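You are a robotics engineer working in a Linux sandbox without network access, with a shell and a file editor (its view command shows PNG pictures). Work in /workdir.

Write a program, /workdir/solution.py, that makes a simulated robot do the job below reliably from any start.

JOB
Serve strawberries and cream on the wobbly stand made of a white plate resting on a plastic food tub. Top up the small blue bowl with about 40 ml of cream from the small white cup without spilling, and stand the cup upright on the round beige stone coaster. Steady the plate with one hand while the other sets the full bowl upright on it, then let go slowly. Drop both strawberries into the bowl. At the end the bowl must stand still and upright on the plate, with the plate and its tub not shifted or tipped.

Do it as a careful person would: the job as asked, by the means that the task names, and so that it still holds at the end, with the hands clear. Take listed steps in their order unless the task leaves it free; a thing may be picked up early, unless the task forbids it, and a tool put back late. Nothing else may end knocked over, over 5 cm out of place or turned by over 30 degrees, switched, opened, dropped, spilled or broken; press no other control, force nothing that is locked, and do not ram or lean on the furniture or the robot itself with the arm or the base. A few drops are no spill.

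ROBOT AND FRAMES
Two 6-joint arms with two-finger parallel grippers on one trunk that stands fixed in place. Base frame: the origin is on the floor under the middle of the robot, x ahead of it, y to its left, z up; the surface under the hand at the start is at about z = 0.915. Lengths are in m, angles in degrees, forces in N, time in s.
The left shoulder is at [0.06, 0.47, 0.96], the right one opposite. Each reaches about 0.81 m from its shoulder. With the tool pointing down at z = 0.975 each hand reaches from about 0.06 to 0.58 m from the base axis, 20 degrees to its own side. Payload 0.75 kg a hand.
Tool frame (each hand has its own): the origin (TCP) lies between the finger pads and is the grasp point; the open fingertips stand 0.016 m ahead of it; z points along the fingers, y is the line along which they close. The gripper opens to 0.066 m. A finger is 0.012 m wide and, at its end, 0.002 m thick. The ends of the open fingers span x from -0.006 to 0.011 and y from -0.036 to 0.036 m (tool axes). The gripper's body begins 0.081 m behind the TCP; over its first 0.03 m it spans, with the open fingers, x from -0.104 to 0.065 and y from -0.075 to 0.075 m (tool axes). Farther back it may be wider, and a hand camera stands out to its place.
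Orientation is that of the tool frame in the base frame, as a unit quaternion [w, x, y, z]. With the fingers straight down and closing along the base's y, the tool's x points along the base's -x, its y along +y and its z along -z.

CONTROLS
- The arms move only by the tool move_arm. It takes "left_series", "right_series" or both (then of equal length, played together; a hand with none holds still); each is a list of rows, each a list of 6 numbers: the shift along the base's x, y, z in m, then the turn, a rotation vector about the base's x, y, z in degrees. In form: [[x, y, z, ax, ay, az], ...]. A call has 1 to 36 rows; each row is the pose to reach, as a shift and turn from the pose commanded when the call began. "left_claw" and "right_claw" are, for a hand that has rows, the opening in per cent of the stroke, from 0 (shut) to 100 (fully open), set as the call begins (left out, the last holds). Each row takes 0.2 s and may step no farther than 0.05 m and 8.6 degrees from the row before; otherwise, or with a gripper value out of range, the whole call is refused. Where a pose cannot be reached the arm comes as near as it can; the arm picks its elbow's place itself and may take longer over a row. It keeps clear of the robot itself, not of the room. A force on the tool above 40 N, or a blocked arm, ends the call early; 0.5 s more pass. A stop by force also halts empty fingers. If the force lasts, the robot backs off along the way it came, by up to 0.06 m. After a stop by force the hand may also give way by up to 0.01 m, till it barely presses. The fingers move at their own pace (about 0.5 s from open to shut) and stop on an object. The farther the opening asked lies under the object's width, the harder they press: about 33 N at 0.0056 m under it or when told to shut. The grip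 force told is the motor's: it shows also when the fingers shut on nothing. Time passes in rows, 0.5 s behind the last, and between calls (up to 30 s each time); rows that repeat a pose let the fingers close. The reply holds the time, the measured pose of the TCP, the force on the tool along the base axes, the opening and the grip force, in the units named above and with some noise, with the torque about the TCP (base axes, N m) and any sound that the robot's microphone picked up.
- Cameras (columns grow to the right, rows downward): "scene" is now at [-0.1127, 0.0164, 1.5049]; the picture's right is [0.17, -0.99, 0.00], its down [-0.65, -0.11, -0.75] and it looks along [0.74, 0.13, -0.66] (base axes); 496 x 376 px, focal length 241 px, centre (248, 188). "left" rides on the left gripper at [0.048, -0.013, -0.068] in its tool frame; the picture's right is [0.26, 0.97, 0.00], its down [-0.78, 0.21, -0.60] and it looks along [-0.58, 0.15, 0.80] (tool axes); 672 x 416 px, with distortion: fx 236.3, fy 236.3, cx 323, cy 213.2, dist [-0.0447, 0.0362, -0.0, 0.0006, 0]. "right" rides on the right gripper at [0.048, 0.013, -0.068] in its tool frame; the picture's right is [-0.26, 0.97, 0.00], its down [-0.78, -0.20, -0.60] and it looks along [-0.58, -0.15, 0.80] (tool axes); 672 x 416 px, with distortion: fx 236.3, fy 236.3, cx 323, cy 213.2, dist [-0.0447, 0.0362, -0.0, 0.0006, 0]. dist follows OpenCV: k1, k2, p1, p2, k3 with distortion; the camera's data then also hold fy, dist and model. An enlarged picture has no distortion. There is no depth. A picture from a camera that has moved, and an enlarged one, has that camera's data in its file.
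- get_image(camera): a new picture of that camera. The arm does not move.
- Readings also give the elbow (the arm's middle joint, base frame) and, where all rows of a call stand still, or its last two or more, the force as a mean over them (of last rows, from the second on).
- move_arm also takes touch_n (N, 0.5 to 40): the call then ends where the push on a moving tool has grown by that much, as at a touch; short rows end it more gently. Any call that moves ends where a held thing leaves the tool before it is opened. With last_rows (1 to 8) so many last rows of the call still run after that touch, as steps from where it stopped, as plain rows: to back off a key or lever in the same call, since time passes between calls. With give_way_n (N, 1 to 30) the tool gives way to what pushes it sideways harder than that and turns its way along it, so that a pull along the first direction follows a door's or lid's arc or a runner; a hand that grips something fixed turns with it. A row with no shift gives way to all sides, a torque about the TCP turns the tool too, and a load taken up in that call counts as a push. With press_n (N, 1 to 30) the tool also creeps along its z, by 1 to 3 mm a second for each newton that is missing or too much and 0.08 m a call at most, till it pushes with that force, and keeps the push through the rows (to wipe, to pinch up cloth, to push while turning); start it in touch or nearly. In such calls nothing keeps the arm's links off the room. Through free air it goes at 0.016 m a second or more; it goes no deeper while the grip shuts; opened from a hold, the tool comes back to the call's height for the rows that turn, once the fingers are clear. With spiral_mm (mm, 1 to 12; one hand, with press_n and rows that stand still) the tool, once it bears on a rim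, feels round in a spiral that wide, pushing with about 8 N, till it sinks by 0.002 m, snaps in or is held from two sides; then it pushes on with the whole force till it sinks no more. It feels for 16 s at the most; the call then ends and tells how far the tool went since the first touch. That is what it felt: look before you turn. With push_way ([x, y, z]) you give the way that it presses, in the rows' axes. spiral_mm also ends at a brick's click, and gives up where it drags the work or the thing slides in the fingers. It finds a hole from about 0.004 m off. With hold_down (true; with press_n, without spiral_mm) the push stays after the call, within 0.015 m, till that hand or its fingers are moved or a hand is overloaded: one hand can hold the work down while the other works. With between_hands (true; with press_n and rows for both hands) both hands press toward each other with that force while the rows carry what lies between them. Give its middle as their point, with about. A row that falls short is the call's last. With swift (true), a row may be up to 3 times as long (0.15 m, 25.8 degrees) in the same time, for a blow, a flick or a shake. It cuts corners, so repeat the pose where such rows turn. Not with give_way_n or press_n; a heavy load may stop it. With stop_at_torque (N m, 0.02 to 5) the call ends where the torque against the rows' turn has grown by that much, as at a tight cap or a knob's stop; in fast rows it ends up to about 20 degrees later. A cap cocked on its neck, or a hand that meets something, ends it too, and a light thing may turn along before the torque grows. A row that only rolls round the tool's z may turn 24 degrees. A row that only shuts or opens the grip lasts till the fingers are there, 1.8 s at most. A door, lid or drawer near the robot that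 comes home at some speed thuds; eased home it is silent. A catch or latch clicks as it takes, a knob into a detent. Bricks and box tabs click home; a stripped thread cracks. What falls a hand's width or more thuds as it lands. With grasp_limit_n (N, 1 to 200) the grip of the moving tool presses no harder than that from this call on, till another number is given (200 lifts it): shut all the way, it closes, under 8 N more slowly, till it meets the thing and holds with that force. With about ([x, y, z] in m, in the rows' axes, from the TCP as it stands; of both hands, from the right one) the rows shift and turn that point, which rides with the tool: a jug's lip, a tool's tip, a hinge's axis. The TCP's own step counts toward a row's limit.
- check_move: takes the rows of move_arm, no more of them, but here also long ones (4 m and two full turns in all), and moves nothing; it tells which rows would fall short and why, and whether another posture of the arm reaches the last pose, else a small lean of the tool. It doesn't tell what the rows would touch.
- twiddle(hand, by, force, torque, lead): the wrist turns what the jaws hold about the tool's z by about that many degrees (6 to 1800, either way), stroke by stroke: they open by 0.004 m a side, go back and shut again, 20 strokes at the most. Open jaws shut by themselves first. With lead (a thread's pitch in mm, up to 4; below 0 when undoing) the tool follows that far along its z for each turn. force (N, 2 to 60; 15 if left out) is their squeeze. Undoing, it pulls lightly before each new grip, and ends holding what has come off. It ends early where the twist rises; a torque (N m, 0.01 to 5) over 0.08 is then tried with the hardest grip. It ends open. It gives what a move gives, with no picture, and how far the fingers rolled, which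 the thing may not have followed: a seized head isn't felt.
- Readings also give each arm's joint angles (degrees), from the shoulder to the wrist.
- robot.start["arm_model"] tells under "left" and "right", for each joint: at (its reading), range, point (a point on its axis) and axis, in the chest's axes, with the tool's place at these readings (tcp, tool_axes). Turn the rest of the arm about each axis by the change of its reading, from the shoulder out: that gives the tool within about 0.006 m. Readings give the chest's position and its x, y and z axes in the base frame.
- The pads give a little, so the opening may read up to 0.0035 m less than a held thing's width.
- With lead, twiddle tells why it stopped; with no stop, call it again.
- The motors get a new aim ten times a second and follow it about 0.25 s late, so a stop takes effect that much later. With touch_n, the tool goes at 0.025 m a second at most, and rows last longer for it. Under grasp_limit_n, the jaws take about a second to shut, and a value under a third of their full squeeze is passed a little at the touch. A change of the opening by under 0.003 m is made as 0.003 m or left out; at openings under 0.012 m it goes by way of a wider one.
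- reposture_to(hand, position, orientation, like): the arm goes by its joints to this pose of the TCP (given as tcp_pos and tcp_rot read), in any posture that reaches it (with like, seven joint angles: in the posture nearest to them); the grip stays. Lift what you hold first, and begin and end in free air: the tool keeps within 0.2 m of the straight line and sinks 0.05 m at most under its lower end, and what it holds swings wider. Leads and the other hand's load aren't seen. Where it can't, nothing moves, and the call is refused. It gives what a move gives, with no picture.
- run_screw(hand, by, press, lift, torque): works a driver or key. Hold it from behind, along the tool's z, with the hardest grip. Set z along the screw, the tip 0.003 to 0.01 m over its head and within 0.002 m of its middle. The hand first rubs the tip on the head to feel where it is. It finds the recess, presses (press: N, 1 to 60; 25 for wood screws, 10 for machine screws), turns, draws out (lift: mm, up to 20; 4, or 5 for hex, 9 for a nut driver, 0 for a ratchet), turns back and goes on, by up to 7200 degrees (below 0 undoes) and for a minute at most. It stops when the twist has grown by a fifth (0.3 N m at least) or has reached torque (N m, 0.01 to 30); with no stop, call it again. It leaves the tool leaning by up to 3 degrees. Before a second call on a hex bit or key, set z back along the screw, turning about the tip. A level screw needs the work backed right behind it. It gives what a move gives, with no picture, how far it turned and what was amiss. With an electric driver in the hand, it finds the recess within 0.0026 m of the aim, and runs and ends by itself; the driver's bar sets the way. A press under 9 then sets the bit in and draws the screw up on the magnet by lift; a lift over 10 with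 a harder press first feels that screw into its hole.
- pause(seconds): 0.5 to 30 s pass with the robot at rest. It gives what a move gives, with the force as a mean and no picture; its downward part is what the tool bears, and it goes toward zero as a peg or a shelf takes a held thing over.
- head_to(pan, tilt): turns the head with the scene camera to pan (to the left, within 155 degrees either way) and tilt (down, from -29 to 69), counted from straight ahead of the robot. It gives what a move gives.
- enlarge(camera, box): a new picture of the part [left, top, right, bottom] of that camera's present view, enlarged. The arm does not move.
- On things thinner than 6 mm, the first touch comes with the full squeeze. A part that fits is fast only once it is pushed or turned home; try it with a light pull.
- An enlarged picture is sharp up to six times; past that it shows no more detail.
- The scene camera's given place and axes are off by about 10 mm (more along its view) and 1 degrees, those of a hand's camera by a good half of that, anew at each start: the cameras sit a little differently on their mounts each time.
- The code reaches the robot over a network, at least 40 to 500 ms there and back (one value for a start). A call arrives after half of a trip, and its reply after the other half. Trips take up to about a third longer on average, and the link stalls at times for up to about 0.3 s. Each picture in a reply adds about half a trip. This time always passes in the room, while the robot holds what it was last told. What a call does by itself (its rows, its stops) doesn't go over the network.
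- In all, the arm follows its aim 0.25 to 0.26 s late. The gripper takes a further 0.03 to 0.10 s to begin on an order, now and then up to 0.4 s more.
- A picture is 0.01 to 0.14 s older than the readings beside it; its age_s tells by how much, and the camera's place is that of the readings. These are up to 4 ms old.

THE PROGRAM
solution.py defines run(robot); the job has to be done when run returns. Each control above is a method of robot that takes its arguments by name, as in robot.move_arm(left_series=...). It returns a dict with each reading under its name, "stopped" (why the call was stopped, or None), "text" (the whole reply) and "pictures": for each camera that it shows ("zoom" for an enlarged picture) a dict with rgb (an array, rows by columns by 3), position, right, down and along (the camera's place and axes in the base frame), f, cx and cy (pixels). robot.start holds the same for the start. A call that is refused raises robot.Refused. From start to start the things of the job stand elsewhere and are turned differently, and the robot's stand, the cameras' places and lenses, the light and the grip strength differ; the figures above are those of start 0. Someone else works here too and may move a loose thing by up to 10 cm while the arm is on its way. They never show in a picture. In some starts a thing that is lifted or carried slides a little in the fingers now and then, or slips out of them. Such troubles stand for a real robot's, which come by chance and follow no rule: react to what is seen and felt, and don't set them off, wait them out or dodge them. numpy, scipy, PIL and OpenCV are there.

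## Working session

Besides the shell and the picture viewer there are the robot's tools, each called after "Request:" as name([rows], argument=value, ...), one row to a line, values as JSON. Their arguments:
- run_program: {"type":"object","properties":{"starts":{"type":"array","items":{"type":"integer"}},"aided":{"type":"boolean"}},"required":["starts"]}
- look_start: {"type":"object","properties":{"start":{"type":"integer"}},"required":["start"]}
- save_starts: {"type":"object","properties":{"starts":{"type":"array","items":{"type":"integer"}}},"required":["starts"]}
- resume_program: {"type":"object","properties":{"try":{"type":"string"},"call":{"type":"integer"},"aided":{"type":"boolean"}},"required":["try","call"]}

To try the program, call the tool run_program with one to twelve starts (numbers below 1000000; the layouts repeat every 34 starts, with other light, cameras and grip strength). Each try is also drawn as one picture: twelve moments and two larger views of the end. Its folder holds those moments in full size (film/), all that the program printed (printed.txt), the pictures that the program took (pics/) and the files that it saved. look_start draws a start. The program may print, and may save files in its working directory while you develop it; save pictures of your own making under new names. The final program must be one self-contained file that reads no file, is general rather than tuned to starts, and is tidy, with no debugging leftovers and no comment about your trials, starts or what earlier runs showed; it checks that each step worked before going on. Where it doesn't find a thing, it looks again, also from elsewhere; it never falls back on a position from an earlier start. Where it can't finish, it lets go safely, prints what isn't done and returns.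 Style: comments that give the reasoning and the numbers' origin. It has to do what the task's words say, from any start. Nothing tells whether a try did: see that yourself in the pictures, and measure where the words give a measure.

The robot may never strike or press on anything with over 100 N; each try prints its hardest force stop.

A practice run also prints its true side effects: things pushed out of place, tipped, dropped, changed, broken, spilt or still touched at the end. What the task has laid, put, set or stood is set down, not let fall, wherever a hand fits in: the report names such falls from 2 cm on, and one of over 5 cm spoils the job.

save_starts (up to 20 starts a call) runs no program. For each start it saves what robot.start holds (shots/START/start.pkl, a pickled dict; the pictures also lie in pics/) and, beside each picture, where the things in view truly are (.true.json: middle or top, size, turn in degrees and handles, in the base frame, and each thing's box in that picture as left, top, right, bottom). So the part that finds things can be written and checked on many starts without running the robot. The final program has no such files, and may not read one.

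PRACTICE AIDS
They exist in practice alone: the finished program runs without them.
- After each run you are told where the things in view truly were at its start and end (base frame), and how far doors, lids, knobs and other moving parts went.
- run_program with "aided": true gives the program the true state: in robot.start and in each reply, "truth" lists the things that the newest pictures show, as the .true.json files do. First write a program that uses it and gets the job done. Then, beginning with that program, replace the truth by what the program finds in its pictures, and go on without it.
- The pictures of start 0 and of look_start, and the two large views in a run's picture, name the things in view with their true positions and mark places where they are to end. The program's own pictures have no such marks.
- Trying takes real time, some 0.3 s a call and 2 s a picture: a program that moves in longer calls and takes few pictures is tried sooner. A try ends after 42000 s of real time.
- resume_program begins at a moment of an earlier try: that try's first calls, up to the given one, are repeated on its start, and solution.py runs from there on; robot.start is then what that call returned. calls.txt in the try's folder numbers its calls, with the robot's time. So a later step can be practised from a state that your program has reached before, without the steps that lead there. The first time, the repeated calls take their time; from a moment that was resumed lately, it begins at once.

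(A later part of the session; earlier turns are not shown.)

```bash
cd /workdir; cat dev/p1_geom.py
```

```text
"""Serve strawberries and cream on a plate that rests on a food tub.

The head camera maps the counter. A planner with a ball model of the arms picks
grasps and paths that clear what was seen, above all the television beside the
cup. The hands lie some millimetres and degrees from where they are read, so
every approach is steered by fitting the thing's outline in the hand's camera.
The cream is measured by how far its level rises in the bowl.

Lengths are in metres; angles are in radians unless a name says otherwise.
"""
import copy

import cv2
import numpy as np
from scipy import ndimage
from scipy.spatial.transform import Rotation

X, Y, Z = 0, 1, 2
UP = np.array([0.0, 0.0, 1.0])
rad = np.radians
COUNTER = 0.915  # height of the work surface, from the job's description


class Trouble(Exception):
    """A step did not work out; the message says what was seen or felt."""


# ---------------------------------------------------------------- geometry

def turn(axis, angle):
    """Rotation matrices about a base axis, for any array of angles."""
    angle = np.asarray(angle, float)
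    i, j = (axis + 1) % 3, (axis + 2) % 3
    m = np.zeros(angle.shape + (3, 3))
    m[..., axis, axis] = 1
    m[..., i, i] = m[..., j, j] = np.cos(angle)
    m[..., j, i] = np.sin(angle)
    m[..., i, j] = -np.sin(angle)
    return m


def spin(vector):
    return Rotation.from_rotvec(vector).as_matrix()


def spin_between(start, end):
    """Rotation vector, in base axes, that takes one orientation to another."""
    return Rotation.from_matrix(end @ flip(start)).as_rotvec()


def apply(rot, vector):
    return (rot @ np.asarray(vector, float)[..., None])[..., 0]


def flip(rot):
    return np.swapaxes(rot, -1, -2)


def heading(azimuth):
    return turn(Z, azimuth)[..., X]


def bearing(vector):
    return np.arctan2(vector[..., Y], vector[..., X])


def apart(a, b):
    """Distance as seen from above."""
    return np.linalg.norm((a - b)[..., :2], axis=-1)


def aim(azimuth, pitch, roll=0.0):
    """Tool orientation: fingers toward the azimuth, pitched below level."""
    return turn(Z, azimuth) @ turn(Y, np.pi / 2 + pitch) @ turn(Z, roll)


def eased(count):
    """Fractions of a move that starts and ends gently, so cream won't slosh."""
    return (1 - np.cos(np.pi * np.arange(1, count + 1) / count)) / 2


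# -------------------------------------------------------------- kinematics

# Link lengths as in robot.start["arm_model"]. The joints here are waist,
# shoulder, elbow, forearm roll, wrist bend and wrist roll, none mirrored.
SHOULDER = {"left": np.array([0.06, 0.47, 0.96]), "right": np.array([0.06, -0.47, 0.96])}
UPPER_ARM, FOREARM, HAND = 0.3058, 0.300, 0.1997
KINK = rad(11.23)  # the elbow sits this far ahead of the upper arm's line
# Inside the joint ranges; the elbow is also kept from straight and the wrist
# from unbent, where small moves of the tool need large moves of the joints.
Q_LOW = rad([-110, -95, 20, -165, 10, -160])
Q_HIGH = rad([110, 70, 170, 165, 127, 160])
STROKE = 0.066
TIP = 0.016  # the fingertips stand this far ahead of the TCP


def forward(shoulder, q):
    """Elbow, TCP and tool orientation for any array of joint angles."""
    q = np.moveaxis(np.asarray(q), -1, 0)
    waist = turn(Z, q[0])
    elbow = shoulder + UPPER_ARM * (waist @ turn(Y, q[1] + KINK))[..., Z]
    forearm = waist @ turn(Y, q[1] + q[2])
    rot = forearm @ turn(Z, q[3]) @ turn(Y, q[4]) @ turn(Z, q[5])
    return elbow, elbow + FOREARM * forearm[..., Z] + HAND * rot[..., Z], rot


def inverse(shoulder, tcp, rot):
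    """Joint angles, elbow up; a pose out of reach gets a straight elbow."""
    wrist = tcp - HAND * rot[..., Z] - shoulder
    square = np.sum(wrist ** 2, -1)
    bend = np.arccos(np.clip((square - UPPER_ARM ** 2 - FOREARM ** 2) / (2 * UPPER_ARM * FOREARM), -1, 1))
    lean = (np.arctan2(apart(wrist, 0), wrist[..., Z])
            - np.arctan2(FOREARM * np.sin(bend), UPPER_ARM + FOREARM * np.cos(bend)))
    m = flip(turn(Z, bearing(wrist)) @ turn(Y, lean + bend)) @ rot
    return np.stack([bearing(wrist), lean - KINK, bend + KINK, bearing(m[..., Z]),
                     np.arccos(np.clip(m[..., Z, Z], -1, 1)), np.arctan2(m[..., Z, Y], -m[..., Z, X])], -1)


def hand_balls(side, opening):
    """Balls (x, y, z, radius) in the tool frame that cover the hand.

    Sizes follow the robot's description and pictures of the gripper. The
    first TIP_BALLS are the finger ends, which go close to things on purpose.
    """
    finger = [(0.003, 0.001, 0.011, 0.006), (0.003, 0.003, -0.004, 0.009), (0.001, 0.007, -0.022, 0.014),
              (-0.012, 0.012, -0.045, 0.016), (0.012, 0.012, -0.045, 0.016),
              (-0.014, 0.014, -0.066, 0.018), (0.014, 0.014, -0.066, 0.018)]
    fingers = [(x, sign * (opening / 2 + y), z, r) for x, y, z, r in finger for sign in (-1, 1)]
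    rail = [(x, y, -0.088, 0.021) for x in (-0.012, 0.012) for y in np.linspace(-0.054, 0.054, 5)]
    cameras = [(0.048, -0.013 if side == "left" else 0.013, -0.068, 0.016),
               (-0.08, 0, -0.1, 0.031), (-0.045, 0, -0.11, 0.022)]
    wrist = [(0, 0, -0.12, 0.032), (0, 0, -0.16, 0.035), (0, 0, -0.2, 0.038)]
    return np.array(fingers + rail + cameras + wrist)


TIP_BALLS = 6
# Fraction of the way along the link, and radius.
FOREARM_BALLS = np.array([(0, 0.06), (0.15, 0.045), (0.3, 0.03), (0.42, 0.028), (0.54, 0.028),
                          (0.66, 0.036), (0.78, 0.04), (0.89, 0.04)])
UPPER_ARM_BALLS = np.array([(0.3, 0.05), (0.55, 0.05), (0.8, 0.05)])


def arm_balls(shoulder, q, hand):
    """Centres and radii, in the base frame, of the hand's and links' balls."""
    elbow, tcp, rot = forward(shoulder, q)
    elbow, wrist = elbow[..., None, :], (tcp - HAND * rot[..., Z])[..., None, :]
    centres = np.concatenate([tcp[..., None, :] + hand[:, :3] @ flip(rot),
                              elbow + (wrist - elbow) * FOREARM_BALLS[:, :1],
                              shoulder + (elbow - shoulder) * UPPER_ARM_BALLS[:, :1]], -2)
    return centres, np.concatenate([hand[:, 3], FOREARM_BALLS[:, 1], UPPER_ARM_BALLS[:, 1]])


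# ---------------------------------------------------------------- planning
# An obstacle is a function that gives, for balls, the gap to it as a multiple
# of the margin wanted there: 1 is just enough "room", 0 is touching.

def block(origin, low, high, margin):
    middle, half = np.add(low, high) / 2, np.subtract(high, low) / 2

    def room(centres, radii):
        out = np.abs(centres - origin - middle) - half
        return (np.linalg.norm(np.maximum(out, 0), axis=-1) + np.minimum(out.max(-1), 0) - radii) / margin
    return room


def post(foot, radius, height, margin):
    def room(centres, radii):
        side = apart(centres, foot) - radius
        above = np.abs(centres[..., Z] - foot[Z] - height / 2) - height / 2
        inside = np.minimum(np.maximum(side, above), 0)
        return (np.hypot(np.maximum(side, 0), np.maximum(above, 0)) + inside - radii) / margin
    return room


def ball_cluster(others, other_radii, margin):
    def room(centres, radii):
        square = np.sum(centres ** 2, -1)[..., None] - 2 * centres @ others.T + np.sum(others ** 2, -1)
        return ((np.sqrt(np.maximum(square, 0)) - other_radii).min(-1) - radii) / margin
    return room


def counter_top(margin):
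    return lambda centres, radii: (centres[..., Z] - radii - COUNTER) / margin


def sparing(obstacle, count=TIP_BALLS):
    """The same obstacle, but free to the hand's first balls."""
    return lambda centres, radii: obstacle(centres[..., count:, :], radii[count:])


def rooms(shoulder, q, hand, obstacles):
    """Room to each obstacle and, last, to the joint limits (margin 8 degrees)."""
    centres, radii = arm_balls(shoulder, q, hand)
    joints = np.minimum(q - Q_LOW, Q_HIGH - q).min(-1) / rad(8)
    return np.stack([obstacle(centres, radii).min(-1) for obstacle in obstacles] + [joints], -1)


def merit(room):
    """Zero where all margins are kept with half as much again to spare."""
    return -np.sum(np.maximum(1.5 - room, 0) ** 2 + 8 * np.maximum(0.9 - room, 0) ** 2, -1)


LEAST_ROOM = 0.4  # less than this is within the errors of map and arm


def plan(shoulder, start, goal, spread, joints_of, hand, obstacles):
    """A smooth path from start to goal, as a function of the fraction done.

    The path is a cubic curve through whatever space joints_of maps to joint
    angles. Its two bulges are searched by the cross-entropy method.
    """
    def curve(bulges, t):
        t = t[:, None]
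        return (start + (goal - start) * t + 3 * t * (1 - t) ** 2 * bulges[..., :1, :]
                + 3 * t ** 2 * (1 - t) * bulges[..., 1:, :])

    random = np.random.default_rng(0)
    for widening in (1, 2, 3):
        mean, width = np.zeros((2, len(start))), np.tile(spread, (2, 1)) * widening
        best = mean
        for _ in range(9):
            tries = np.concatenate([best[None], random.normal(mean, width, (24 * widening + 16,) + mean.shape)])
            q = joints_of(curve(tries, np.linspace(0, 1, 24)))
            steps = np.diff(q, axis=1)
            cost = (np.sum(steps ** 2 * [2, 2, 2, 0.5, 0.5, 0.3], axis=(1, 2))
                    - merit(rooms(shoulder, q, hand, obstacles)).mean(1))
            elite = tries[np.argsort(cost)[:8]]
            best, mean, width = elite[0], elite.mean(0), 0.35 * width + 0.7 * elite.std(0)
        q = joints_of(curve(best, np.linspace(0, 1, 80)))
        room = rooms(shoulder, q, hand, obstacles)
        # A path can't have more room than its own ends have.
        needed = np.minimum(LEAST_ROOM, np.minimum(room[0], room[-1]) - 0.15)
        if np.all(room >= needed) and np.abs(np.diff(q, axis=0)).max() < rad(12):
            return lambda t: joints_of(curve(best, t))
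    raise Trouble("there is no free way for the arm")
```

```bash
cd /workdir; cat dev/p2_vision.py
```

```text
# ------------------------------------------------------------------ vision

# Colour measures, as weights on the logarithms of red, green and blue. Their
# steps across an edge do not depend on exposure or colour cast.
LIGHT = (0.33, 0.34, 0.33)
DARK = (-0.2, -0.2, -0.2)
WHITE = (-0.4, 0, 1)
COOL = (-1, 0, 1)
TEAL = (-1, 0.5, 0.5)
RED = (0.6, -0.3, -0.3)
BEIGE = (-0.6, 2.4, -1.4)
ANY = (0, 0, 0)  # stands for a change of any kind, where the background is unknown


class View:
    """An undistorted picture and the place of its camera."""

    def __init__(self, picture):
        self.rgb = picture["rgb"]
        self.logs = np.log(cv2.GaussianBlur(self.rgb.astype(np.float32), (0, 0), 0.8) + 12)
        self.eye = np.array(picture["position"], float)
        self.axes = Rotation.from_matrix([picture[k] for k in ("right", "down", "along")]).as_matrix()
        self.focal = picture["f"]
        self.centre = np.array([picture["cx"], picture["cy"]]) - 0.5
        self.size = np.array(self.rgb.shape[1::-1])
        self.covered = np.zeros(self.rgb.shape[:2], np.uint8)  # where the robot is in the way

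    def placed(self, eye, axes):
        view = copy.copy(self)
        view.eye, view.axes = eye, axes
        return view

    def moved(self, change, pivot):
        """The camera shifted by change[:3] and turned by change[3:] about the pivot."""
        rot = spin(change[3:])
        return self.placed(pivot + change[:3] + rot @ (self.eye - pivot), self.axes @ rot.T)

    def depth(self, points):
        return (points - self.eye) @ self.axes[Z]

    def project(self, points):
        local = (points - self.eye) @ self.axes.T
        return local[..., :2] / np.maximum(local[..., 2:], 1e-3) * self.focal + self.centre

    def shows(self, pixels):
        inside = np.all((pixels > 2) & (pixels < self.size - 3), -1)
        return inside & (sample(self.covered, pixels) == 0)

    def cover(self, points, border):
        """Mark the hull of these points, and a border round it, as hidden."""
        points = points[self.depth(points) > 0.005]
        if len(points) > 2:
            hull = cv2.convexHull(np.clip(self.project(points), -2e4, 2e4).astype(np.int32))
            width = 2 * border * self.focal / np.median(self.depth(points))
            cv2.fillConvexPoly(self.covered, hull, 1)
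            cv2.polylines(self.covered, [hull], True, 1, int(np.clip(width, 1, 100)))

    def cover_balls(self, centres, radii):
        depths = self.depth(centres)
        for pixel, depth, radius in zip(self.project(centres), depths, radii):
            if depth > 0.1:
                cv2.circle(self.covered, tuple(int(v) for v in pixel), int(radius * self.focal / depth), 1, -1)


def sample(image, pixels):
    """The image's values at any array of pixel places."""
    places = np.clip(pixels, -1, 1e4).astype(np.float32).reshape(len(pixels), -1, 2)
    values = cv2.remap(image, places, None, cv2.INTER_LINEAR, borderMode=cv2.BORDER_REPLICATE)
    return values.reshape(pixels.shape[:-1] + image.shape[2:])


# An edge is (colour measure, points, tangents, outward directions); the
# measure is higher on its inner side. A model is a function that gives the
# edges which show from an eye's place.

def segment(colour, start, end, outward, count):
    start, end = np.array(start, float), np.array(end, float)
    return (colour, np.linspace(start, end, count), np.tile(end - start, (count, 1)), np.tile(outward, (count, 1)))


def arc(colour, radius, height, angles, inward=False):
    out = heading(angles)
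    return colour, out * radius + UP * height, heading(angles + np.pi / 2), -out if inward else out


ROUGH = 0.00025  # how far a true outline strays from its model, unless a shape says more


class Round:
    """An upright round thing, given by (radius, height) pairs from its foot up."""

    def __init__(self, name, profile, colour, rim=None, rough=ROUGH):
        self.name, self.profile, self.colour, self.rough = name, np.array(profile), colour, rough
        self.rim = rim  # inner radius of a rim that shows as a light ring
        self.radius = self.profile[:, 0].max()
        self.top_radius, self.height = profile[-1]
        self.size = np.hypot(self.radius, self.height / 2)

    def edges(self, eye, spacing=None):
        """The outline: it runs where faces toward the eye meet faces away from it."""
        count = int(2 * np.pi * self.radius / spacing) if spacing else 96
        angles = bearing(eye) + 2 * np.pi * np.arange(count) / count
        facing = np.full(count, eye[Z] < 0)
        edges = []
        for (r0, z0), (r1, z1) in zip(self.profile[:-1], self.profile[1:]):
            flare = (r1 - r0) / (z1 - z0)
            limit = (r0 + flare * (eye[Z] - z0)) / max(apart(eye, 0), 1e-6)
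            below, facing = facing, np.cos(angles - bearing(eye)) > limit
            if abs(limit) < 1:
                steps = max(1, int((z1 - z0) * count / (2 * np.pi * self.radius)))
                ends = [np.array([r0, 0, z0]) + np.array([r1 - r0, 0, z1 - z0]) * f
                        for f in (0.45 / steps, 1 - 0.5 / steps)]
                for rot in turn(Z, bearing(eye) + np.array([-1, 1]) * np.arccos(limit)):
                    edges.append(segment(self.colour, rot @ ends[0], rot @ ends[1], rot @ [1, 0, -flare], steps))
            edges.append(self.crease(r0, z0, angles[facing != below], eye))
        from_above = eye[Z] > self.height
        if self.rim and eye[Z] > self.height + 0.15 * apart(eye, 0):
            edges.append(arc(LIGHT, self.top_radius, self.height, angles))
            edges.append(arc(LIGHT, self.rim, self.height, angles, inward=True))
        else:
            edges.append(self.crease(self.top_radius, self.height, angles[facing != from_above], eye))
        return edges

    def crease(self, radius, height, angles, eye):
        colour, points, tangents, _ = arc(self.colour, radius, height, angles)
        return colour, points, tangents, points - UP * self.height / 2

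    def at(self, foot, rot=np.eye(3)):
        return lambda eye: [(colour, foot + points @ rot.T, tangents @ rot.T, outward @ rot.T)
                            for colour, points, tangents, outward in self.edges((eye - foot) @ rot)]

    def surface(self, foot, rot=np.eye(3)):
        rings = [arc(None, r, z, np.arange(24) * np.pi / 12)[1] for r, z in self.profile]
        return foot + np.concatenate(rings) @ rot.T


# The things' shapes, measured by fitting these outlines to close pictures.
CUP = Round("cup", [(0.022, 0), (0.030, 0.020), (0.028, 0.050)], COOL, rim=0.0248)
BOWL = Round("bowl", [(0.0357, 0), (0.0437, 0.060)], TEAL, rough=0.00035)
COASTER = Round("coaster", [(0.049, 0.006), (0.049, 0.007)], BEIGE, rough=0.0004)
PLATE = Round("plate", [(0.092, 0.0165), (0.092, 0.0195)], WHITE, rough=0.00035)
BERRY = Round("strawberry", [(0.010, 0), (0.0162, 0.006), (0.0155, 0.017), (0.0035, 0.036)], RED, rough=0.0009)
# One that has slipped from the fingers may lie any way round, so it counts as a rough ball.
FALLEN_BERRY = Round("strawberry", [(0.007, 0), (0.0155, 0.008), (0.0155, 0.020), (0.007, 0.029)], RED, rough=0.0017)
TUB_HEIGHT = 0.063  # with its lid; the plate's foot is this far above the counter
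TUB_RADIUS = 0.082  # to the lid's corners
PLATE_FLOOR = 0.0065  # above the plate's foot
FLANGE_SLOPE = rad(11)
BOWL_FLARE = np.arctan2(BOWL.top_radius - BOWL.profile[0, 0], BOWL.height)
BOWL_WALL = 0.002
# The vessels' hollows, as (radius, height) pairs.
BOWL_INSIDE = BOWL.profile - [BOWL_WALL, 0]
CUP_INSIDE = np.array([(0.020, 0.003), (0.0268, 0.020), (CUP.rim, CUP.height)])


def inner_radius(inside, height):
    return np.interp(height, inside[:, 1], inside[:, 0])


def volume(inside, low, high):
    return np.pi * np.mean(inner_radius(inside, np.linspace(low, high, 50)) ** 2) * (high - low)


def television_edges(corner):
    """Left and lower edge of the screen; corner is on the counter below them."""
    return lambda eye: [
        segment(DARK, corner + [0.012, 0, 0.07], corner + [0.012, 0, 0.2], [0, 1, 0], 25),
        segment(DARK, corner + [-0.012, -0.004, 0.04], corner + [-0.012, -0.2, 0.04], -UP, 25)]


def television_blocks(corner, leeway):
    """Screen, power button, the bulge on its back and its left foot, measured in pictures."""
    return [block(corner, [-0.014, -0.58, 0.04], [0.014, 0.003, 0.362], 0.028 + leeway),
            block(corner, [-0.008, 0, 0.08], [0.008, 0.012, 0.1], 0.028 + leeway),
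            block(corner, [-0.047, -0.50, 0.055], [0, -0.08, 0.228], 0.028 + leeway),
            block(corner, [-0.097, -0.04, 0], [0.097, -0.008, 0.016], 0.015 + leeway),
            block(corner, [-0.055, -0.05, 0], [0.055, -0.02, 0.045], 0.015 + leeway)]


def finger_corners(sign, opening):
    """Corners of a finger's end, and the directions of its long edges."""
    y = sign * opening / 2
    return (np.array([0.0083, y, TIP]), np.array([-0.0014, y, TIP]),
            np.array([0.214, sign * 0.42, -1]), np.array([-0.34, sign * 0.09, -1]))


def finger_edges(opening):
    edges = []
    for sign in (-1, 1):
        near, far, outer, inner = finger_corners(sign, opening)
        back = near + [0, sign * 0.002, 0]
        edges += [segment(DARK, back + 0.002 * outer, back + 0.014 * outer, [1, 0.3 * sign, 0.5], 10),
                  segment(DARK, 0.85 * near + 0.15 * far, 0.15 * near + 0.85 * far, [0, -sign, 0], 8),
                  segment(DARK, far + 0.002 * inner, far + 0.014 * inner, [0, -sign, 0], 10)]
    return lambda eye: edges


def finger_hull(sign, opening):
    near, far, outer, inner = finger_corners(sign, opening)
    inner_face = [1, 0, 1]
    return np.array([near, far, near + [0, sign * 0.002, 0], near + 0.05 * outer, far + 0.07 * inner,
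                     near + 0.05 * outer * inner_face, far + 0.07 * inner * inner_face])


def trace(view, model):
    """The model's points that show: colours, places, pixels and outward normals."""
    edges = model(view.eye)
    colours = np.concatenate([np.tile(edge[0], (len(edge[1]), 1)) for edge in edges])
    points, tangents, outward = (np.concatenate([edge[k] for edge in edges]) for k in (1, 2, 3))
    pixels = view.project(points)
    along = view.project(points + 1e-4 * tangents) - pixels
    normals = along[:, ::-1] * [1, -1] / (np.linalg.norm(along, axis=1, keepdims=True) + 1e-12)
    normals *= np.sign(np.sum(normals * (view.project(points + 1e-4 * outward) - pixels), 1))[:, None]
    ahead = view.depth(points) > 0.02
    return colours[ahead], points[ahead], pixels[ahead], normals[ahead]


def step(colours, inner, outer):
    """How far each point's own colour measure falls from inner to outer; points run along the first axis."""
    fall = inner - outer
    return np.where(colours.any(1)[:, None], np.einsum("pc,pkc->pk", colours, fall),
                    np.sqrt(np.mean(fall ** 2, -1)))


def match_outline(view, colours, pixels, normals, reach, gap):
    """Where the outline, shifted up to reach and scaled a little, has most contrast."""
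    steps = np.arange(-int(reach / gap) - 1, int(reach / gap) + 2) * gap
    shifts = np.stack(np.meshgrid(steps, steps), -1).reshape(-1, 2)
    shifts = shifts[np.linalg.norm(shifts, axis=1) <= reach + gap / 2]
    some = slice(None, None, 1 + len(pixels) // 110)
    middle = pixels.mean(0)
    best = (-np.inf, pixels)
    for scale in 1.035 ** np.array([0, -1, 1, -2, 2, -3, 3, -4, 4]):
        scaled = middle + (pixels - middle) * scale
        spots, across = scaled[some, None] + shifts, gap * normals[some, None]
        inner, outer, beyond = (sample(view.logs, spots + k * across) for k in (-1, 1, 2))
        # The step must last beyond the edge: a thin line is no outline.
        contrast = np.minimum(step(colours[some], inner, outer), step(colours[some], inner, beyond))
        score = (np.clip(contrast, -0.1, 0.2) * view.shows(spots)).mean(0)
        if score.max() > best[0]:
            best = (score.max(), scaled + shifts[score.argmax()])
    return best[1]


def nearest_edges(view, colours, pixels, normals, reach, per_mm):
    """Distance along each normal to a falling edge, and its height; that is 0 where there is none."""
    line = int(3 + 1.6 * per_mm)  # half the width, in samples, of the painted line on the plate's rim
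    offsets = np.arange(-int(2 * reach) - 3 - 2 * line, int(2 * reach) + 4 + 2 * line) / 2
    spots = pixels[:, None] + normals[:, None] * offsets[:, None]
    along = normals[:, None, ::-1] * [1, -1]
    profile = sum(sample(view.logs, spots + k * along) for k in (-1, 0, 1)) / 3
    on_plate = np.all(colours == WHITE)
    if on_plate:
        profile = ndimage.grey_closing(profile, (1, 2 * line + 1, 1))
    profile = profile[:, 2 * line:-2 * line]
    fall = step(colours, profile[:, :-4], profile[:, 4:])
    before, here, after = fall[:, :-2], fall[:, 1:-1], fall[:, 2:]
    offsets = offsets[2 * line + 3:-2 * line - 3]
    peaks = (here >= before) & (here > after) & (here > (0.04 if on_plate else 0.015))
    # Strength counts, but a faint edge close by beats a strong one far off.
    score = peaks * np.sqrt(np.clip(here, 0, 0.3)) * np.exp(-0.8 * (offsets / reach) ** 2)
    pick = np.arange(len(pixels)), score.argmax(1)
    a, b, c = before[pick], here[pick], after[pick]
    distance = offsets[pick[1]] + 0.25 * (a - c) / np.minimum(a - 2 * b + c, -1e-9) * peaks[pick]
    return distance, b * peaks[pick] * view.shows(pixels + normals * distance[:, None])


class Fit:
    """Fits a camera's place to a model's edges: one step of a Kalman filter.

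    view_of maps a parameter vector to a placed view; mean and cov are what was
    known of it before. The outline is sought within `search` pixels, `tries` times.
    Afterwards `support` is the share of the `seen` points that lie on an edge;
    `score` also weighs how strong these edges are.
    """

    def __init__(self, view_of, model, mean, cov, search, rough=ROUGH, tries=1):
        self.view_of, self.model, self.prior, self.prior_info = view_of, model, mean, np.linalg.inv(cov)
        self.mean, self.cov = mean, cov
        self.support = self.seen = self.score = self.score_unmoved = 0.0
        view = view_of(mean)
        _, points, pixels, _ = trace(view, model)
        if len(points) < 12:
            return
        self.seen = view.shows(pixels).mean()
        self.per_mm = 1e-3 * view.focal / np.median(view.depth(points))
        self.noise = max(0.6, 1000 * rough * self.per_mm)  # in pixels
        self.fine = 2.4 * self.noise
        gap = max(1.3 * self.per_mm, self.fine)
        self.settle(mean, 1.5 * self.fine)
        self.score_unmoved = self.score
        # A search only shifts and scales the outline; places drawn from the prior give it other shapes.
        draws = np.random.default_rng(0).multivariate_normal(mean, cov, tries - 1)
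        for start in [mean, *draws]:
            self.search(start, search, max(gap, search / 20))
            self.search(self.mean, 4 * gap, gap)
            if self.support > 0.85:
                break

    def search(self, mean, reach, gap):
        view = self.view_of(mean)
        colours, points, pixels, normals = trace(view, self.model)
        if len(points) >= 12:
            targets = match_outline(view, colours, pixels, normals, reach, gap)
            shown = view.shows(targets)
            self.settle(self.solve(mean, points[shown], targets[shown], normals[shown], 2 * gap)[0], 3 * gap)

    def settle(self, mean, first_reach):
        """Draw the outline to ever nearer edges; keep the result if it is the best so far."""
        for reach in np.geomspace(first_reach, self.fine, 6):
            view = self.view_of(mean)
            colours, points, pixels, normals = trace(view, self.model)
            if len(points) < 12:
                return
            distance, height = nearest_edges(view, colours, pixels, normals, reach, self.per_mm)
            found = height > 0
            if found.sum() < 10:
                return
            mean, cov = self.solve(mean, points[found], (pixels + normals * distance[:, None])[found],
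                                   normals[found], reach / 3)
        shown = view.shows(pixels)
        height = height * shown * (np.abs(distance) < 0.7 * self.fine)
        score = np.sqrt(np.minimum(height, 0.15)).mean()
        if score > self.score:
            self.mean, self.cov, self.score = mean, cov, score
            self.seen, self.support = shown.mean(), np.count_nonzero(height) / max(shown.sum(), 1)

    def solve(self, mean, points, targets, normals, tolerance):
        def misses(x):
            return np.sum((self.view_of(x).project(points) - targets) * normals, 1)

        for _ in range(3):
            miss = misses(mean)
            slope = np.stack([(misses(mean + 1e-6 * e) - miss) / 1e-6 for e in np.eye(len(mean))], 1)
            # Neighbouring points err alike, so only every fourth counts as news.
            weight = 0.25 / self.noise ** 2 / (1 + (miss / tolerance) ** 2)
            cov = np.linalg.inv(self.prior_info + slope.T @ (slope * weight[:, None]))
            mean = mean - cov @ (self.prior_info @ (mean - self.prior) + slope.T @ (weight * miss))
        return mean, cov

    def holds(self, support, seen=0.35):
        return self.support >= support and self.seen >= seen


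def spread(*sigmas):
    return np.diag(np.square(sigmas))


def fit_standing(view, model, search, rough=ROUGH):
    """The fit of a thing that stands upright at a known height; it gives the thing's shift."""
    return Fit(lambda x: view.placed(view.eye - x, view.axes), model, np.zeros(3), spread(0.03, 0.03, 0.002),
               search, rough)


def cream_level(view, foot, inside):
    """Height of the cream's edge on a vessel's far wall, or None where that is hidden.

    The cream is lighter than either vessel's wall. The median along the wall
    is not misled by drops that cling to it.
    """
    rim_radius, rim_height = inside[-1]
    heights = np.arange(0.005, rim_height - 0.003, 0.00025)
    angles = bearing(foot - view.eye) + rad(np.linspace(-45, 45, 31))
    wall = foot + heading(angles)[:, None] * inner_radius(inside, heights)[:, None] + UP * heights[:, None]
    at_rim = wall + (view.eye - wall) * ((rim_height - heights) / (view.eye[Z] - foot[Z] - heights))[:, None]
    pixels = view.project(wall)
    shown = view.shows(pixels) & (apart(at_rim, foot) < rim_radius - 0.001)
    light = np.ma.masked_array(sample(view.logs, pixels) @ LIGHT, ~shown)
    fall = light[:, :-8] - light[:, 8:]
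    fall = np.ma.median(fall, 0).filled(0) * (fall.count(0) >= 10)
    near = slice(max(fall.argmax() - 8, 0), fall.argmax() + 9)
    if fall.max() < 0.05 or not fall[near].all():
        return None
    return np.average(heights[4:-4][near], weights=np.maximum(fall[near] - fall.max() / 3, 0))


def band(values, low, high, soft):
    return np.clip((values - low) / soft + 0.5, 0, 1) * np.clip((high - values) / soft + 0.5, 0, 1)


def counter_grid(height, step):
    """Places on the part of the counter that the arms can reach."""
    x, y = np.meshgrid(np.arange(0.24, 0.86, step), np.arange(-0.66, 0.66, step), indexing="ij")
    return np.stack([x, y, np.full_like(x, height)], -1)


def likeness(view, thing):
    """How much each pixel looks like the thing, from 0 to 1.

    Colours are taken against the counter's own, which removes exposure and
    colour cast. The bands enclose what the things showed in varied light.
    """
    pixels = view.project(counter_grid(COUNTER, 0.02).reshape(-1, 3))
    logs = sample(view.logs, pixels)[view.shows(pixels)]
    logs = logs[logs.mean(1) > np.median(logs.mean(1)) - 0.3]
    red, green, blue = np.moveaxis(view.logs - np.median(logs, 0), -1, 0)
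    light, warm, yellow = (red + green + blue) / 3, red - blue, green - (red + blue) / 2
    if thing is PLATE:
        return band(light, 0.08, 9, 0.1) * band(warm, -9, -0.16, 0.1)
    if thing is CUP:
        return band(light, -0.45, 9, 0.2) * band(warm, -0.5, -0.12, 0.08)
    if thing is BOWL:
        return band(light, -1.3, 0, 0.2) * band(warm, -9, -0.35, 0.15) * band(yellow, 0.04, 9, 0.04)
    if thing is COASTER:
        return band(light, -0.3, 9, 0.2) * band(warm, -0.12, 0.45, 0.08) * band(yellow, 0.028, 9, 0.03)
    if thing in (BERRY, FALLEN_BERRY):
        return band(warm, 0.5, 9, 0.3) * band(light, -1.2, 9, 0.2)
    return band(light, -9, -1.1, 0.4)  # the television


def peaks(grid, score, least, separation, count):
    found = []
    score = score.copy()
    while len(found) < count and score.max() > least:
        found.append(grid.reshape(-1, 3)[score.argmax()])
        score[apart(grid, found[-1]) < separation] = -1
    return found


def candidates(view, thing, height):
    """Likely feet of the thing: its colour inside its outline, and not around it."""
    like = cv2.GaussianBlur(likeness(view, thing).astype(np.float32), (0, 0), 0.7)
    feet = counter_grid(height, 0.008)
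    eye = view.eye - feet.mean((0, 1))
    edges = thing.edges(np.array([apart(eye, 0), 0, eye[Z]]), thing.radius / 4)
    outline = np.concatenate([edge[1] for edge in (edges[:-1] if thing.rim else edges)])
    middle = UP * thing.profile[:, 1].mean()
    to_eye = flip(turn(Z, bearing(view.eye - feet)))

    def share(scale):
        pixels = view.project(feet[..., None, :] + (middle + (outline - middle) * scale) @ to_eye)
        return (sample(like, pixels) * view.shows(pixels)).mean(-1)

    border = 0.008 / thing.radius
    score = (share(1 - min(border, 0.35)) + share(0.6)) / 2 - share(1 + 1.4 * border)
    return peaks(feet, score, 0.15, 0.035, 4)


def television_corner(view):
    """The screen's lower left corner: dark right of and above it, light around it."""
    like = likeness(view, None).astype(np.float32)
    corners = counter_grid(COUNTER, 0.006)
    score = 1.0
    for _, points, _, outward in television_edges(np.zeros(3))(view.eye):
        inner, outer = (sample(like, view.project(corners[..., None, :] + (points + k * outward)[::2]))
                        for k in (-0.012, 0.012))
        score = score * np.maximum(inner - outer, 0).mean(-1)
    found = peaks(corners, score, 0.2, 0.05, 1)
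    return found[0] if found else None
```

```bash
cd /workdir; cat dev/p3_robot.py; cat dev/p4_map.py
```

```text
# ------------------------------------------------------------ arms and head

ROW = 0.2  # seconds
# Top speeds of the TCP in m/s; turns count by the way that they move the wrist.
FREE, CARRY, CLOSE, CREEP = 0.16, 0.07, 0.05, 0.015
# A joint starts to move only once its command leads it by this much, going
# down or up its range. Measured in free air; each arm refines it as it goes.
PLAY = rad([[-0.25, -1.7, -0.9, -0.35, -0.3, -0.4], [0.25, 0.1, 0.05, 0.35, 0.3, 0.4]])


def close_up(robot, camera, whole, model, leeway):
    """An enlarged picture that holds the model's outline with leeway around it."""
    low, high = np.zeros(2), whole.size.astype(float)
    if model:
        _, points, pixels, _ = trace(whole, model)
        if len(points):
            border = leeway * whole.focal / np.median(whole.depth(points))
            low, high = np.clip([pixels.min(0) - border, pixels.max(0) + border], 0, whole.size)
    half = whole.size * np.clip(np.max((high - low) / whole.size), 1 / 6, 1) / 2  # sharp up to six times
    middle = np.clip((low + high) / 2, half, whole.size - half)
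    box = np.clip([middle - half, middle + half], 0, whole.size)
    return View(robot.enlarge(camera=camera, box=box.ravel().tolist())["pictures"]["zoom"])


class Load:
    """A thing in the fingers, with its foot and axes in the tool frame."""

    def __init__(self, item, foot, rot):
        self.item, self.foot, self.rot = item, foot, rot

    def tool_pose(self, foot, axes):
        """The pose of the tool that gives the thing this foot and these axes."""
        rot = axes @ flip(self.rot)
        return foot - apply(rot, self.foot), rot

    def ball(self):
        shape = self.item.shape
        return np.append(self.foot + self.rot[:, Z] * shape.height / 2, shape.size)


class Arm:
    """Moves an arm smoothly and tracks where its hand is on the map.

    `error` is the shift and turn from the read pose to the pose on the map,
    `doubt` its covariance: moves widen it, looks at a mapped thing narrow it.
    """

    def __init__(self, robot, side):
        self.robot, self.side = robot, side
        self.error = np.zeros(6)
        self.doubt = spread(0.015, 0.015, 0.01, rad(3), rad(3), rad(3))
        self.lead = PLAY.copy()
        self.load = None
        self.landmark = None  # the thing that was last looked at
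        self.note(robot.start)
        view = View(robot.start["pictures"][side])
        # The camera in the tool frame: as stated, and as found by calibrate().
        self.stated = self.camera = view.placed((view.eye - self.read_tcp) @ self.read_rot, view.axes @ self.read_rot)
        self.sync()

    def note(self, reply):
        w, x, y, z = reply[f"{self.side}_tcp_rot"]
        self.read_tcp = np.array(reply[f"{self.side}_tcp_pos"], float)
        self.read_rot = Rotation.from_quat([x, y, z, w]).as_matrix()
        self.opening = reply[f"{self.side}_gripper_width"]

    def sync(self):
        """Command the pose that is read, since rows count from a command that no reply tells."""
        self.sent = self.read_tcp, self.read_rot
        x, y, z, w = Rotation.from_matrix(self.read_rot).as_quat()
        self.note(self.robot.reposture_to(hand=self.side, position=self.read_tcp.tolist(), orientation=[w, x, y, z]))

    @property
    def tcp(self):
        return self.read_tcp + self.error[:3]

    @property
    def rot(self):
        return spin(self.error[3:]) @ self.read_rot

    @property
    def joints(self):
        return inverse(self.side, self.tcp, self.rot)

    def hand(self):
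        balls = hand_balls(self.side, self.opening)
        return np.vstack([balls, self.load.ball()]) if self.load else balls

    def balls(self):
        return arm_balls(self.side, self.joints, self.hand())

    def hold(self, item, azimuth):
        """Take over a mapped thing as the load; its x axis is to point to the azimuth."""
        self.load = Load(item, (item.foot - self.tcp) @ self.rot, self.rot.T @ turn(Z, azimuth))
        item.foot = None

    def load_pose(self):
        return self.tcp + self.rot @ self.load.foot, self.rot @ self.load.rot

    # Moving

    def call(self, rows, **options):
        reply = self.robot.move_arm(**{f"{self.side}_series": rows}, **options)
        self.note(reply)
        if reply["stopped"]:
            self.sync()
            raise Trouble(f"the {self.side} arm stopped: {reply['stopped']}")

    def send(self, joints, learn):
        """One call through these joint angles, each command leading by the joint's play."""
        _, tcp, rot = forward(self.side, joints)
        wanted = inverse(self.side, tcp - self.error[:3], spin(-self.error[3:]) @ rot)
        before = inverse(self.side, self.read_tcp, self.read_rot)
        lead = inverse(self.side, *self.sent) - before
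        commands = []
        for target, step in zip(wanted, np.diff([before, *wanted], axis=0)):
            # The lead changes sides within the first 0.15 degrees of a reversal.
            lead = np.clip(lead + step * (self.lead[1] - self.lead[0]) / rad(0.15), *self.lead)
            commands.append(target + lead)
        rows, last = [], np.zeros(6)
        for tcp, rot in zip(*forward(self.side, commands)[1:]):
            row = np.concatenate([tcp - self.sent[0], np.degrees(spin_between(self.sent[1], rot))])
            parts = int(np.max(np.linalg.norm((row - last).reshape(2, 3), axis=1) / [0.045, 8])) + 1
            rows += np.linspace(last, row, parts + 1)[1:].tolist()
            last = row
        start_tcp, start_rot = self.read_tcp, self.read_rot
        self.sent = tcp, rot
        self.call(rows + rows[-1:])
        # The hand's error changes with posture: by about 3 degrees and 6 mm over a long move.
        way = np.linalg.norm(self.read_tcp - start_tcp) / 0.3 + np.linalg.norm(spin_between(start_rot, rot)) / 2
        self.doubt += spread(*[0.006] * 3, *[rad(2.5)] * 3) * way
        if learn:
            seen = commands[-1] - inverse(self.side, self.read_tcp, self.read_rot)
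            at_limit = np.isclose(self.lead, lead)
            surprise = np.clip(seen - lead, -rad(0.8), rad(0.8)) * at_limit.any(0)
            self.lead += surprise * np.where(at_limit, 0.75, 0.35)
            self.lead[1] = np.maximum(self.lead[1], self.lead[0] + rad(0.15))

    def follow(self, path, speed, learn=True):
        """Go along a path of joint angles, in calls that each start and end gently."""
        fractions = np.linspace(0, 1, 41)
        _, tcp, rot = forward(self.side, path(fractions))
        turned = np.linalg.norm(spin_between(rot[:-1], rot[1:]), axis=1)
        way = np.maximum(np.linalg.norm(np.diff(tcp, axis=0), axis=1), 1.5 * HAND * turned)
        way = np.concatenate([[0], np.cumsum(way + 1e-9)])
        rows = np.pi / 2 * way[-1] / speed / ROW
        calls = int(rows / 30) + 1
        for k in range(calls):
            done = (k + eased(int(rows / calls) + 2)) / calls
            self.send(path(np.interp(done * way[-1], way, fractions)), learn)

    def line(self, tcp, rot, speed, learn=True):
        start_tcp, start_rot = self.tcp, self.rot
        turning = spin_between(start_rot, rot)
        self.follow(lambda t: inverse(self.side, start_tcp + (tcp - start_tcp) * t[:, None],
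                                      spin(turning * t[:, None]) @ start_rot), speed, learn)

    def reach(self, tcp, rot, speed, tolerance=0.002):
        """Go straight to a pose, and repeat for what friction has left undone."""
        for _ in range(4):
            self.line(tcp, rot, speed)
            if np.linalg.norm(self.tcp - tcp) < tolerance:
                return
        if np.linalg.norm(self.tcp - tcp) > tolerance + 0.006:
            raise Trouble(f"the {self.side} hand does not get to its place")

    def travel(self, joints, obstacles):
        """Go round the obstacles to a posture; the hand may turn any way meanwhile."""
        path = plan(self.side, self.joints, joints, rad([20, 20, 20, 15, 20, 10]), lambda q: q, self.hand(), obstacles)
        self.follow(path, CARRY * 1.5 if self.load else FREE)

    def carry(self, tcp, rot, obstacles):
        """Go round the obstacles to a pose, turning only about the vertical."""
        swing = spin_between(self.rot, rot)[Z]
        trouble = None
        for angle in (swing, swing - np.copysign(2 * np.pi, swing)):
            def joints_of(state):
                return inverse(self.side, state[..., :3], turn(Z, state[..., 3]) @ rot)
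            try:
                path = plan(self.side, np.append(self.tcp, -angle), np.append(tcp, 0), [0.05, 0.05, 0.04, 0.4],
                            joints_of, self.hand(), obstacles)
            except Trouble as failure:
                trouble = failure
                continue
            self.line(*forward(self.side, path(np.zeros(1))[0])[1:], CLOSE)
            return self.follow(path, CARRY)
        raise trouble

    def grip(self, width, limit=200, seconds=1.0):
        self.call([[0.0] * 6] * round(seconds / ROW), grasp_limit_n=limit,
                  **{f"{self.side}_claw": float(np.clip(100 * width / STROKE, 0, 100))})

    # Seeing

    def mounted(self, view, camera, tcp, rot):
        """The view, with its camera put at the given place on a tool with the given pose."""
        return view.placed(tcp + rot @ camera.eye, camera.axes @ rot.T)

    def look(self, model=None, leeway=0.0):
        """A picture placed on the map, with the fingers marked as hiding what is behind them."""
        view = close_up(self.robot, self.side, self.mounted(self.camera, self.camera, self.tcp, self.rot),
                        model, leeway)
        # A picture tells the read pose with more digits than a reply does.
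        self.read_rot = view.axes.T @ self.stated.axes
        self.read_tcp = view.eye - self.read_rot @ self.stated.eye
        view = self.mounted(view, self.camera, self.tcp, self.rot)
        for sign in (-1, 1):
            view.cover(self.tcp + finger_hull(sign, self.opening) @ self.rot.T, 0.001)
        return view

    def check_load(self):
        """See how the load lies in the fingers now; tells whether it is there."""
        load, shape = self.load, self.load.item.shape
        view = self.look(shape.at(*self.load_pose()), 0.012).placed(self.camera.eye, self.camera.axes)
        fit = Fit(lambda x: view.moved(x, np.zeros(3)), shape.at(load.foot, load.rot), np.zeros(6),
                  spread(*[0.004] * 3, *[rad(5)] * 3), 0.01 * view.focal / view.depth(load.ball()[:3]))
        if fit.holds(0.45, 0.25):
            back = spin(-fit.mean[3:])
            load.foot, load.rot = back @ (load.foot - fit.mean[:3]), back @ load.rot
        return fit.holds(0.45, 0.25)

    def calibrate(self):
        """Find the camera's true place on the hand from the open fingertips."""
        model = finger_edges(self.opening)
        view = close_up(self.robot, self.side, self.stated, model, 0.02).placed(self.stated.eye, self.stated.axes)
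        fit = Fit(lambda x: view.moved(x, view.eye), model, np.zeros(6), spread(*[0.006] * 3, *[rad(0.6)] * 3),
                  0.018 * view.focal / view.depth(np.zeros(3)))
        if not fit.holds(0.7, 0.9):
            raise Trouble(f"the {self.side} camera does not show the fingertips clearly")
        self.camera = self.stated.moved(fit.mean, self.stated.eye)


class Head:
    """The scene camera; `error` is its shift and turn on the mount, in its own axes."""

    def __init__(self, robot, arms):
        self.robot, self.arms = robot, arms
        self.error = np.zeros(6)
        self.angles = self.whole = None

    def turn_to(self, angles):
        if angles != self.angles:
            self.robot.head_to(pan=angles[0], tilt=angles[1])
            self.angles = angles
            self.whole = View(self.robot.get_image(camera="scene")["pictures"]["scene"])

    def corrected(self, view):
        return view.moved((self.error.reshape(2, 3) @ view.axes).ravel(), view.eye)

    def look(self, model=None, leeway=0.0):
        view = self.corrected(close_up(self.robot, "scene", self.corrected(self.whole), model, leeway))
        for arm in self.arms:
            view.cover_balls(*arm.balls())
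        return view


# --------------------------------------------------------------------- map

# Pan and tilt in degrees: first the view of the whole counter, then others.
HEAD_POSES = [(-8, 42), (-26, 46), (14, 46), (-8, 33)]


class Item:
    """A thing on the map. Its foot is None while it is in a hand or not found."""

    def __init__(self, shape, level=COUNTER):
        self.shape, self.level, self.foot = shape, level, None
        self.name = shape.name

    @property
    def model(self):
        return self.shape.at(self.foot)

    @property
    def top(self):
        return self.foot + UP * self.shape.height


class Scene:
    """Where the things stand, as the head camera sees them."""

    def __init__(self, head, arms):
        self.head, self.arms = head, arms
        self.plate = Item(PLATE, COUNTER + TUB_HEIGHT)
        self.bowl, self.cup, self.coaster = Item(BOWL), Item(CUP), Item(COASTER)
        self.berries = [Item(BERRY), Item(BERRY)]
        self.items = [self.plate, self.bowl, self.cup, self.coaster, *self.berries]
        self.television = None
        self.levelled = False

    def standing(self, but=None):
        return [item for item in self.items if item.foot is not None and item is not but]

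    def obstacles(self, arm, target=None, leeway=0.0):
        """What the arm must clear; the fingertips may come close to the target and the counter.

        The margins cover the map's error and the arm's sag; leeway adds to them.
        """
        def about(item, obstacle):
            return sparing(obstacle) if item is target else obstacle

        found = [sparing(counter_top(0.014 + leeway)) if target else counter_top(0.03 + leeway)]
        for item in self.standing():
            lift = PLATE_FLOOR if item is self.plate else 0  # the plate's rim overhangs
            found.append(about(item, post(item.foot + UP * lift, item.shape.radius, item.shape.height - lift,
                                          0.012 + leeway)))
        if self.plate.foot is not None:
            found.append(about(self.plate, post(self.plate.foot - UP * TUB_HEIGHT, TUB_RADIUS, TUB_HEIGHT,
                                                0.012 + leeway)))
        if self.television is not None:
            found += television_blocks(self.television, leeway)
        return found + [ball_cluster(*other.balls(), 0.03 + leeway) for other in self.arms if other is not arm]

    def hide(self, view, item, foot):
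        """Mark what other things hide of an item at this foot."""
        for other in self.standing(but=item):
            if abs(other.top[Z] - foot[Z] - item.shape.height) > 0.015 and view.eye[Z] > other.top[Z]:
                in_front = other.top[Z] > foot[Z] + item.shape.height
            else:
                in_front = apart(view.eye, other.foot) < apart(view.eye, foot)
            if in_front and other is not self.coaster:
                view.cover(other.shape.surface(other.foot), 0.002)

    def measure(self, eye, item, guess, leeway):
        """Fit the item's outline near a guess, in an enlarged picture; gives the foot, or None."""
        model = item.shape.at(guess)
        view = eye.look(model, leeway)
        self.hide(view, item, guess)
        search = leeway * view.focal / view.depth(guess)
        if item is self.plate and not self.levelled:
            # The plate's known size and height tell how the head camera is truly tilted, and how high.
            fit = Fit(lambda x: view.moved(np.append(x[:3] - [x[6], x[7], 0], x[3:6]), view.eye), model, np.zeros(8),
                      spread(*[0.01] * 3, *[rad(1)] * 3, 0.05, 0.05), search)
            if not fit.holds(0.75, 0.7):
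                return None
            self.head.error += (fit.mean[:6].reshape(2, 3) @ view.axes.T).ravel()
            self.levelled = True
            return guess + [*fit.mean[6:], 0]
        fit = fit_on_counter(view, model, search)
        return guess + [*fit.mean[:2], 0] if fit.holds(0.6) else None

    def seek(self, eye, item):
        """Search one camera's whole view for the item."""
        whole = eye.look()
        for other in self.standing(but=item):
            whole.cover(other.shape.surface(other.foot), 0.001)
        for guess in candidates(whole, item.shape, item.level):
            foot = self.measure(eye, item, guess, 0.022)
            if foot is not None and all(apart(foot, other.foot) > 0.02 for other in self.standing(but=item)):
                return foot
        return None

    def locate(self, item):
        """Make sure of the item's place: where it was, else anywhere, from several sides."""
        self.head.turn_to(HEAD_POSES[0])
        if item.foot is not None:
            item.foot = self.measure(self.head, item, item.foot, 0.012)
        for angles in HEAD_POSES:
            if item.foot is None:
                self.head.turn_to(angles)
                item.foot = self.seek(self.head, item)
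        self.head.turn_to(HEAD_POSES[0])
        return item.foot is not None

    def find_television(self):
        for angles in HEAD_POSES:
            self.head.turn_to(angles)
            corner = television_corner(self.head.look())
            if corner is not None:
                view = self.head.look(television_edges(corner), 0.04)
                fit = fit_on_counter(view, television_edges(corner), 0.03 * view.focal / view.depth(corner))
                self.television = corner + [*fit.mean[:2], 0] if fit.holds(0.5) else corner
                return

    def sight(self, arm, item):
        """Correct the hand's place on the map by what its camera shows of the item."""
        if arm.landmark is not item:
            arm.doubt += spread(0.004, 0.004, 0.002, 0, 0, 0)  # the map's error from thing to thing
            arm.landmark = item
        sigma = np.sqrt(np.diag(arm.doubt))
        leeway = 0.006 + 2 * np.hypot(sigma[:3].max(), sigma[3:].max() * np.linalg.norm(item.top - arm.tcp))
        view = arm.look(item.model, leeway)
        self.hide(view, item, item.foot)
        if arm.load:
            view.cover(arm.load.item.shape.surface(*arm.load_pose()), 0.002)
        tcp = arm.tcp
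        fit = Fit(lambda x: view.moved(x, tcp), item.model, np.zeros(6), arm.doubt,
                  leeway * view.focal / np.linalg.norm(item.top - view.eye))
        if not fit.holds(0.55, 0.25):
            raise Trouble(f"the {arm.side} camera does not show the {item.name} where it was")
        arm.error = np.append(arm.error[:3] + fit.mean[:3],
                              spin_between(np.eye(3), spin(fit.mean[3:]) @ spin(arm.error[3:])))
        arm.doubt = fit.cov + spread(*[0.0005] * 3, *[rad(0.2)] * 3)
```

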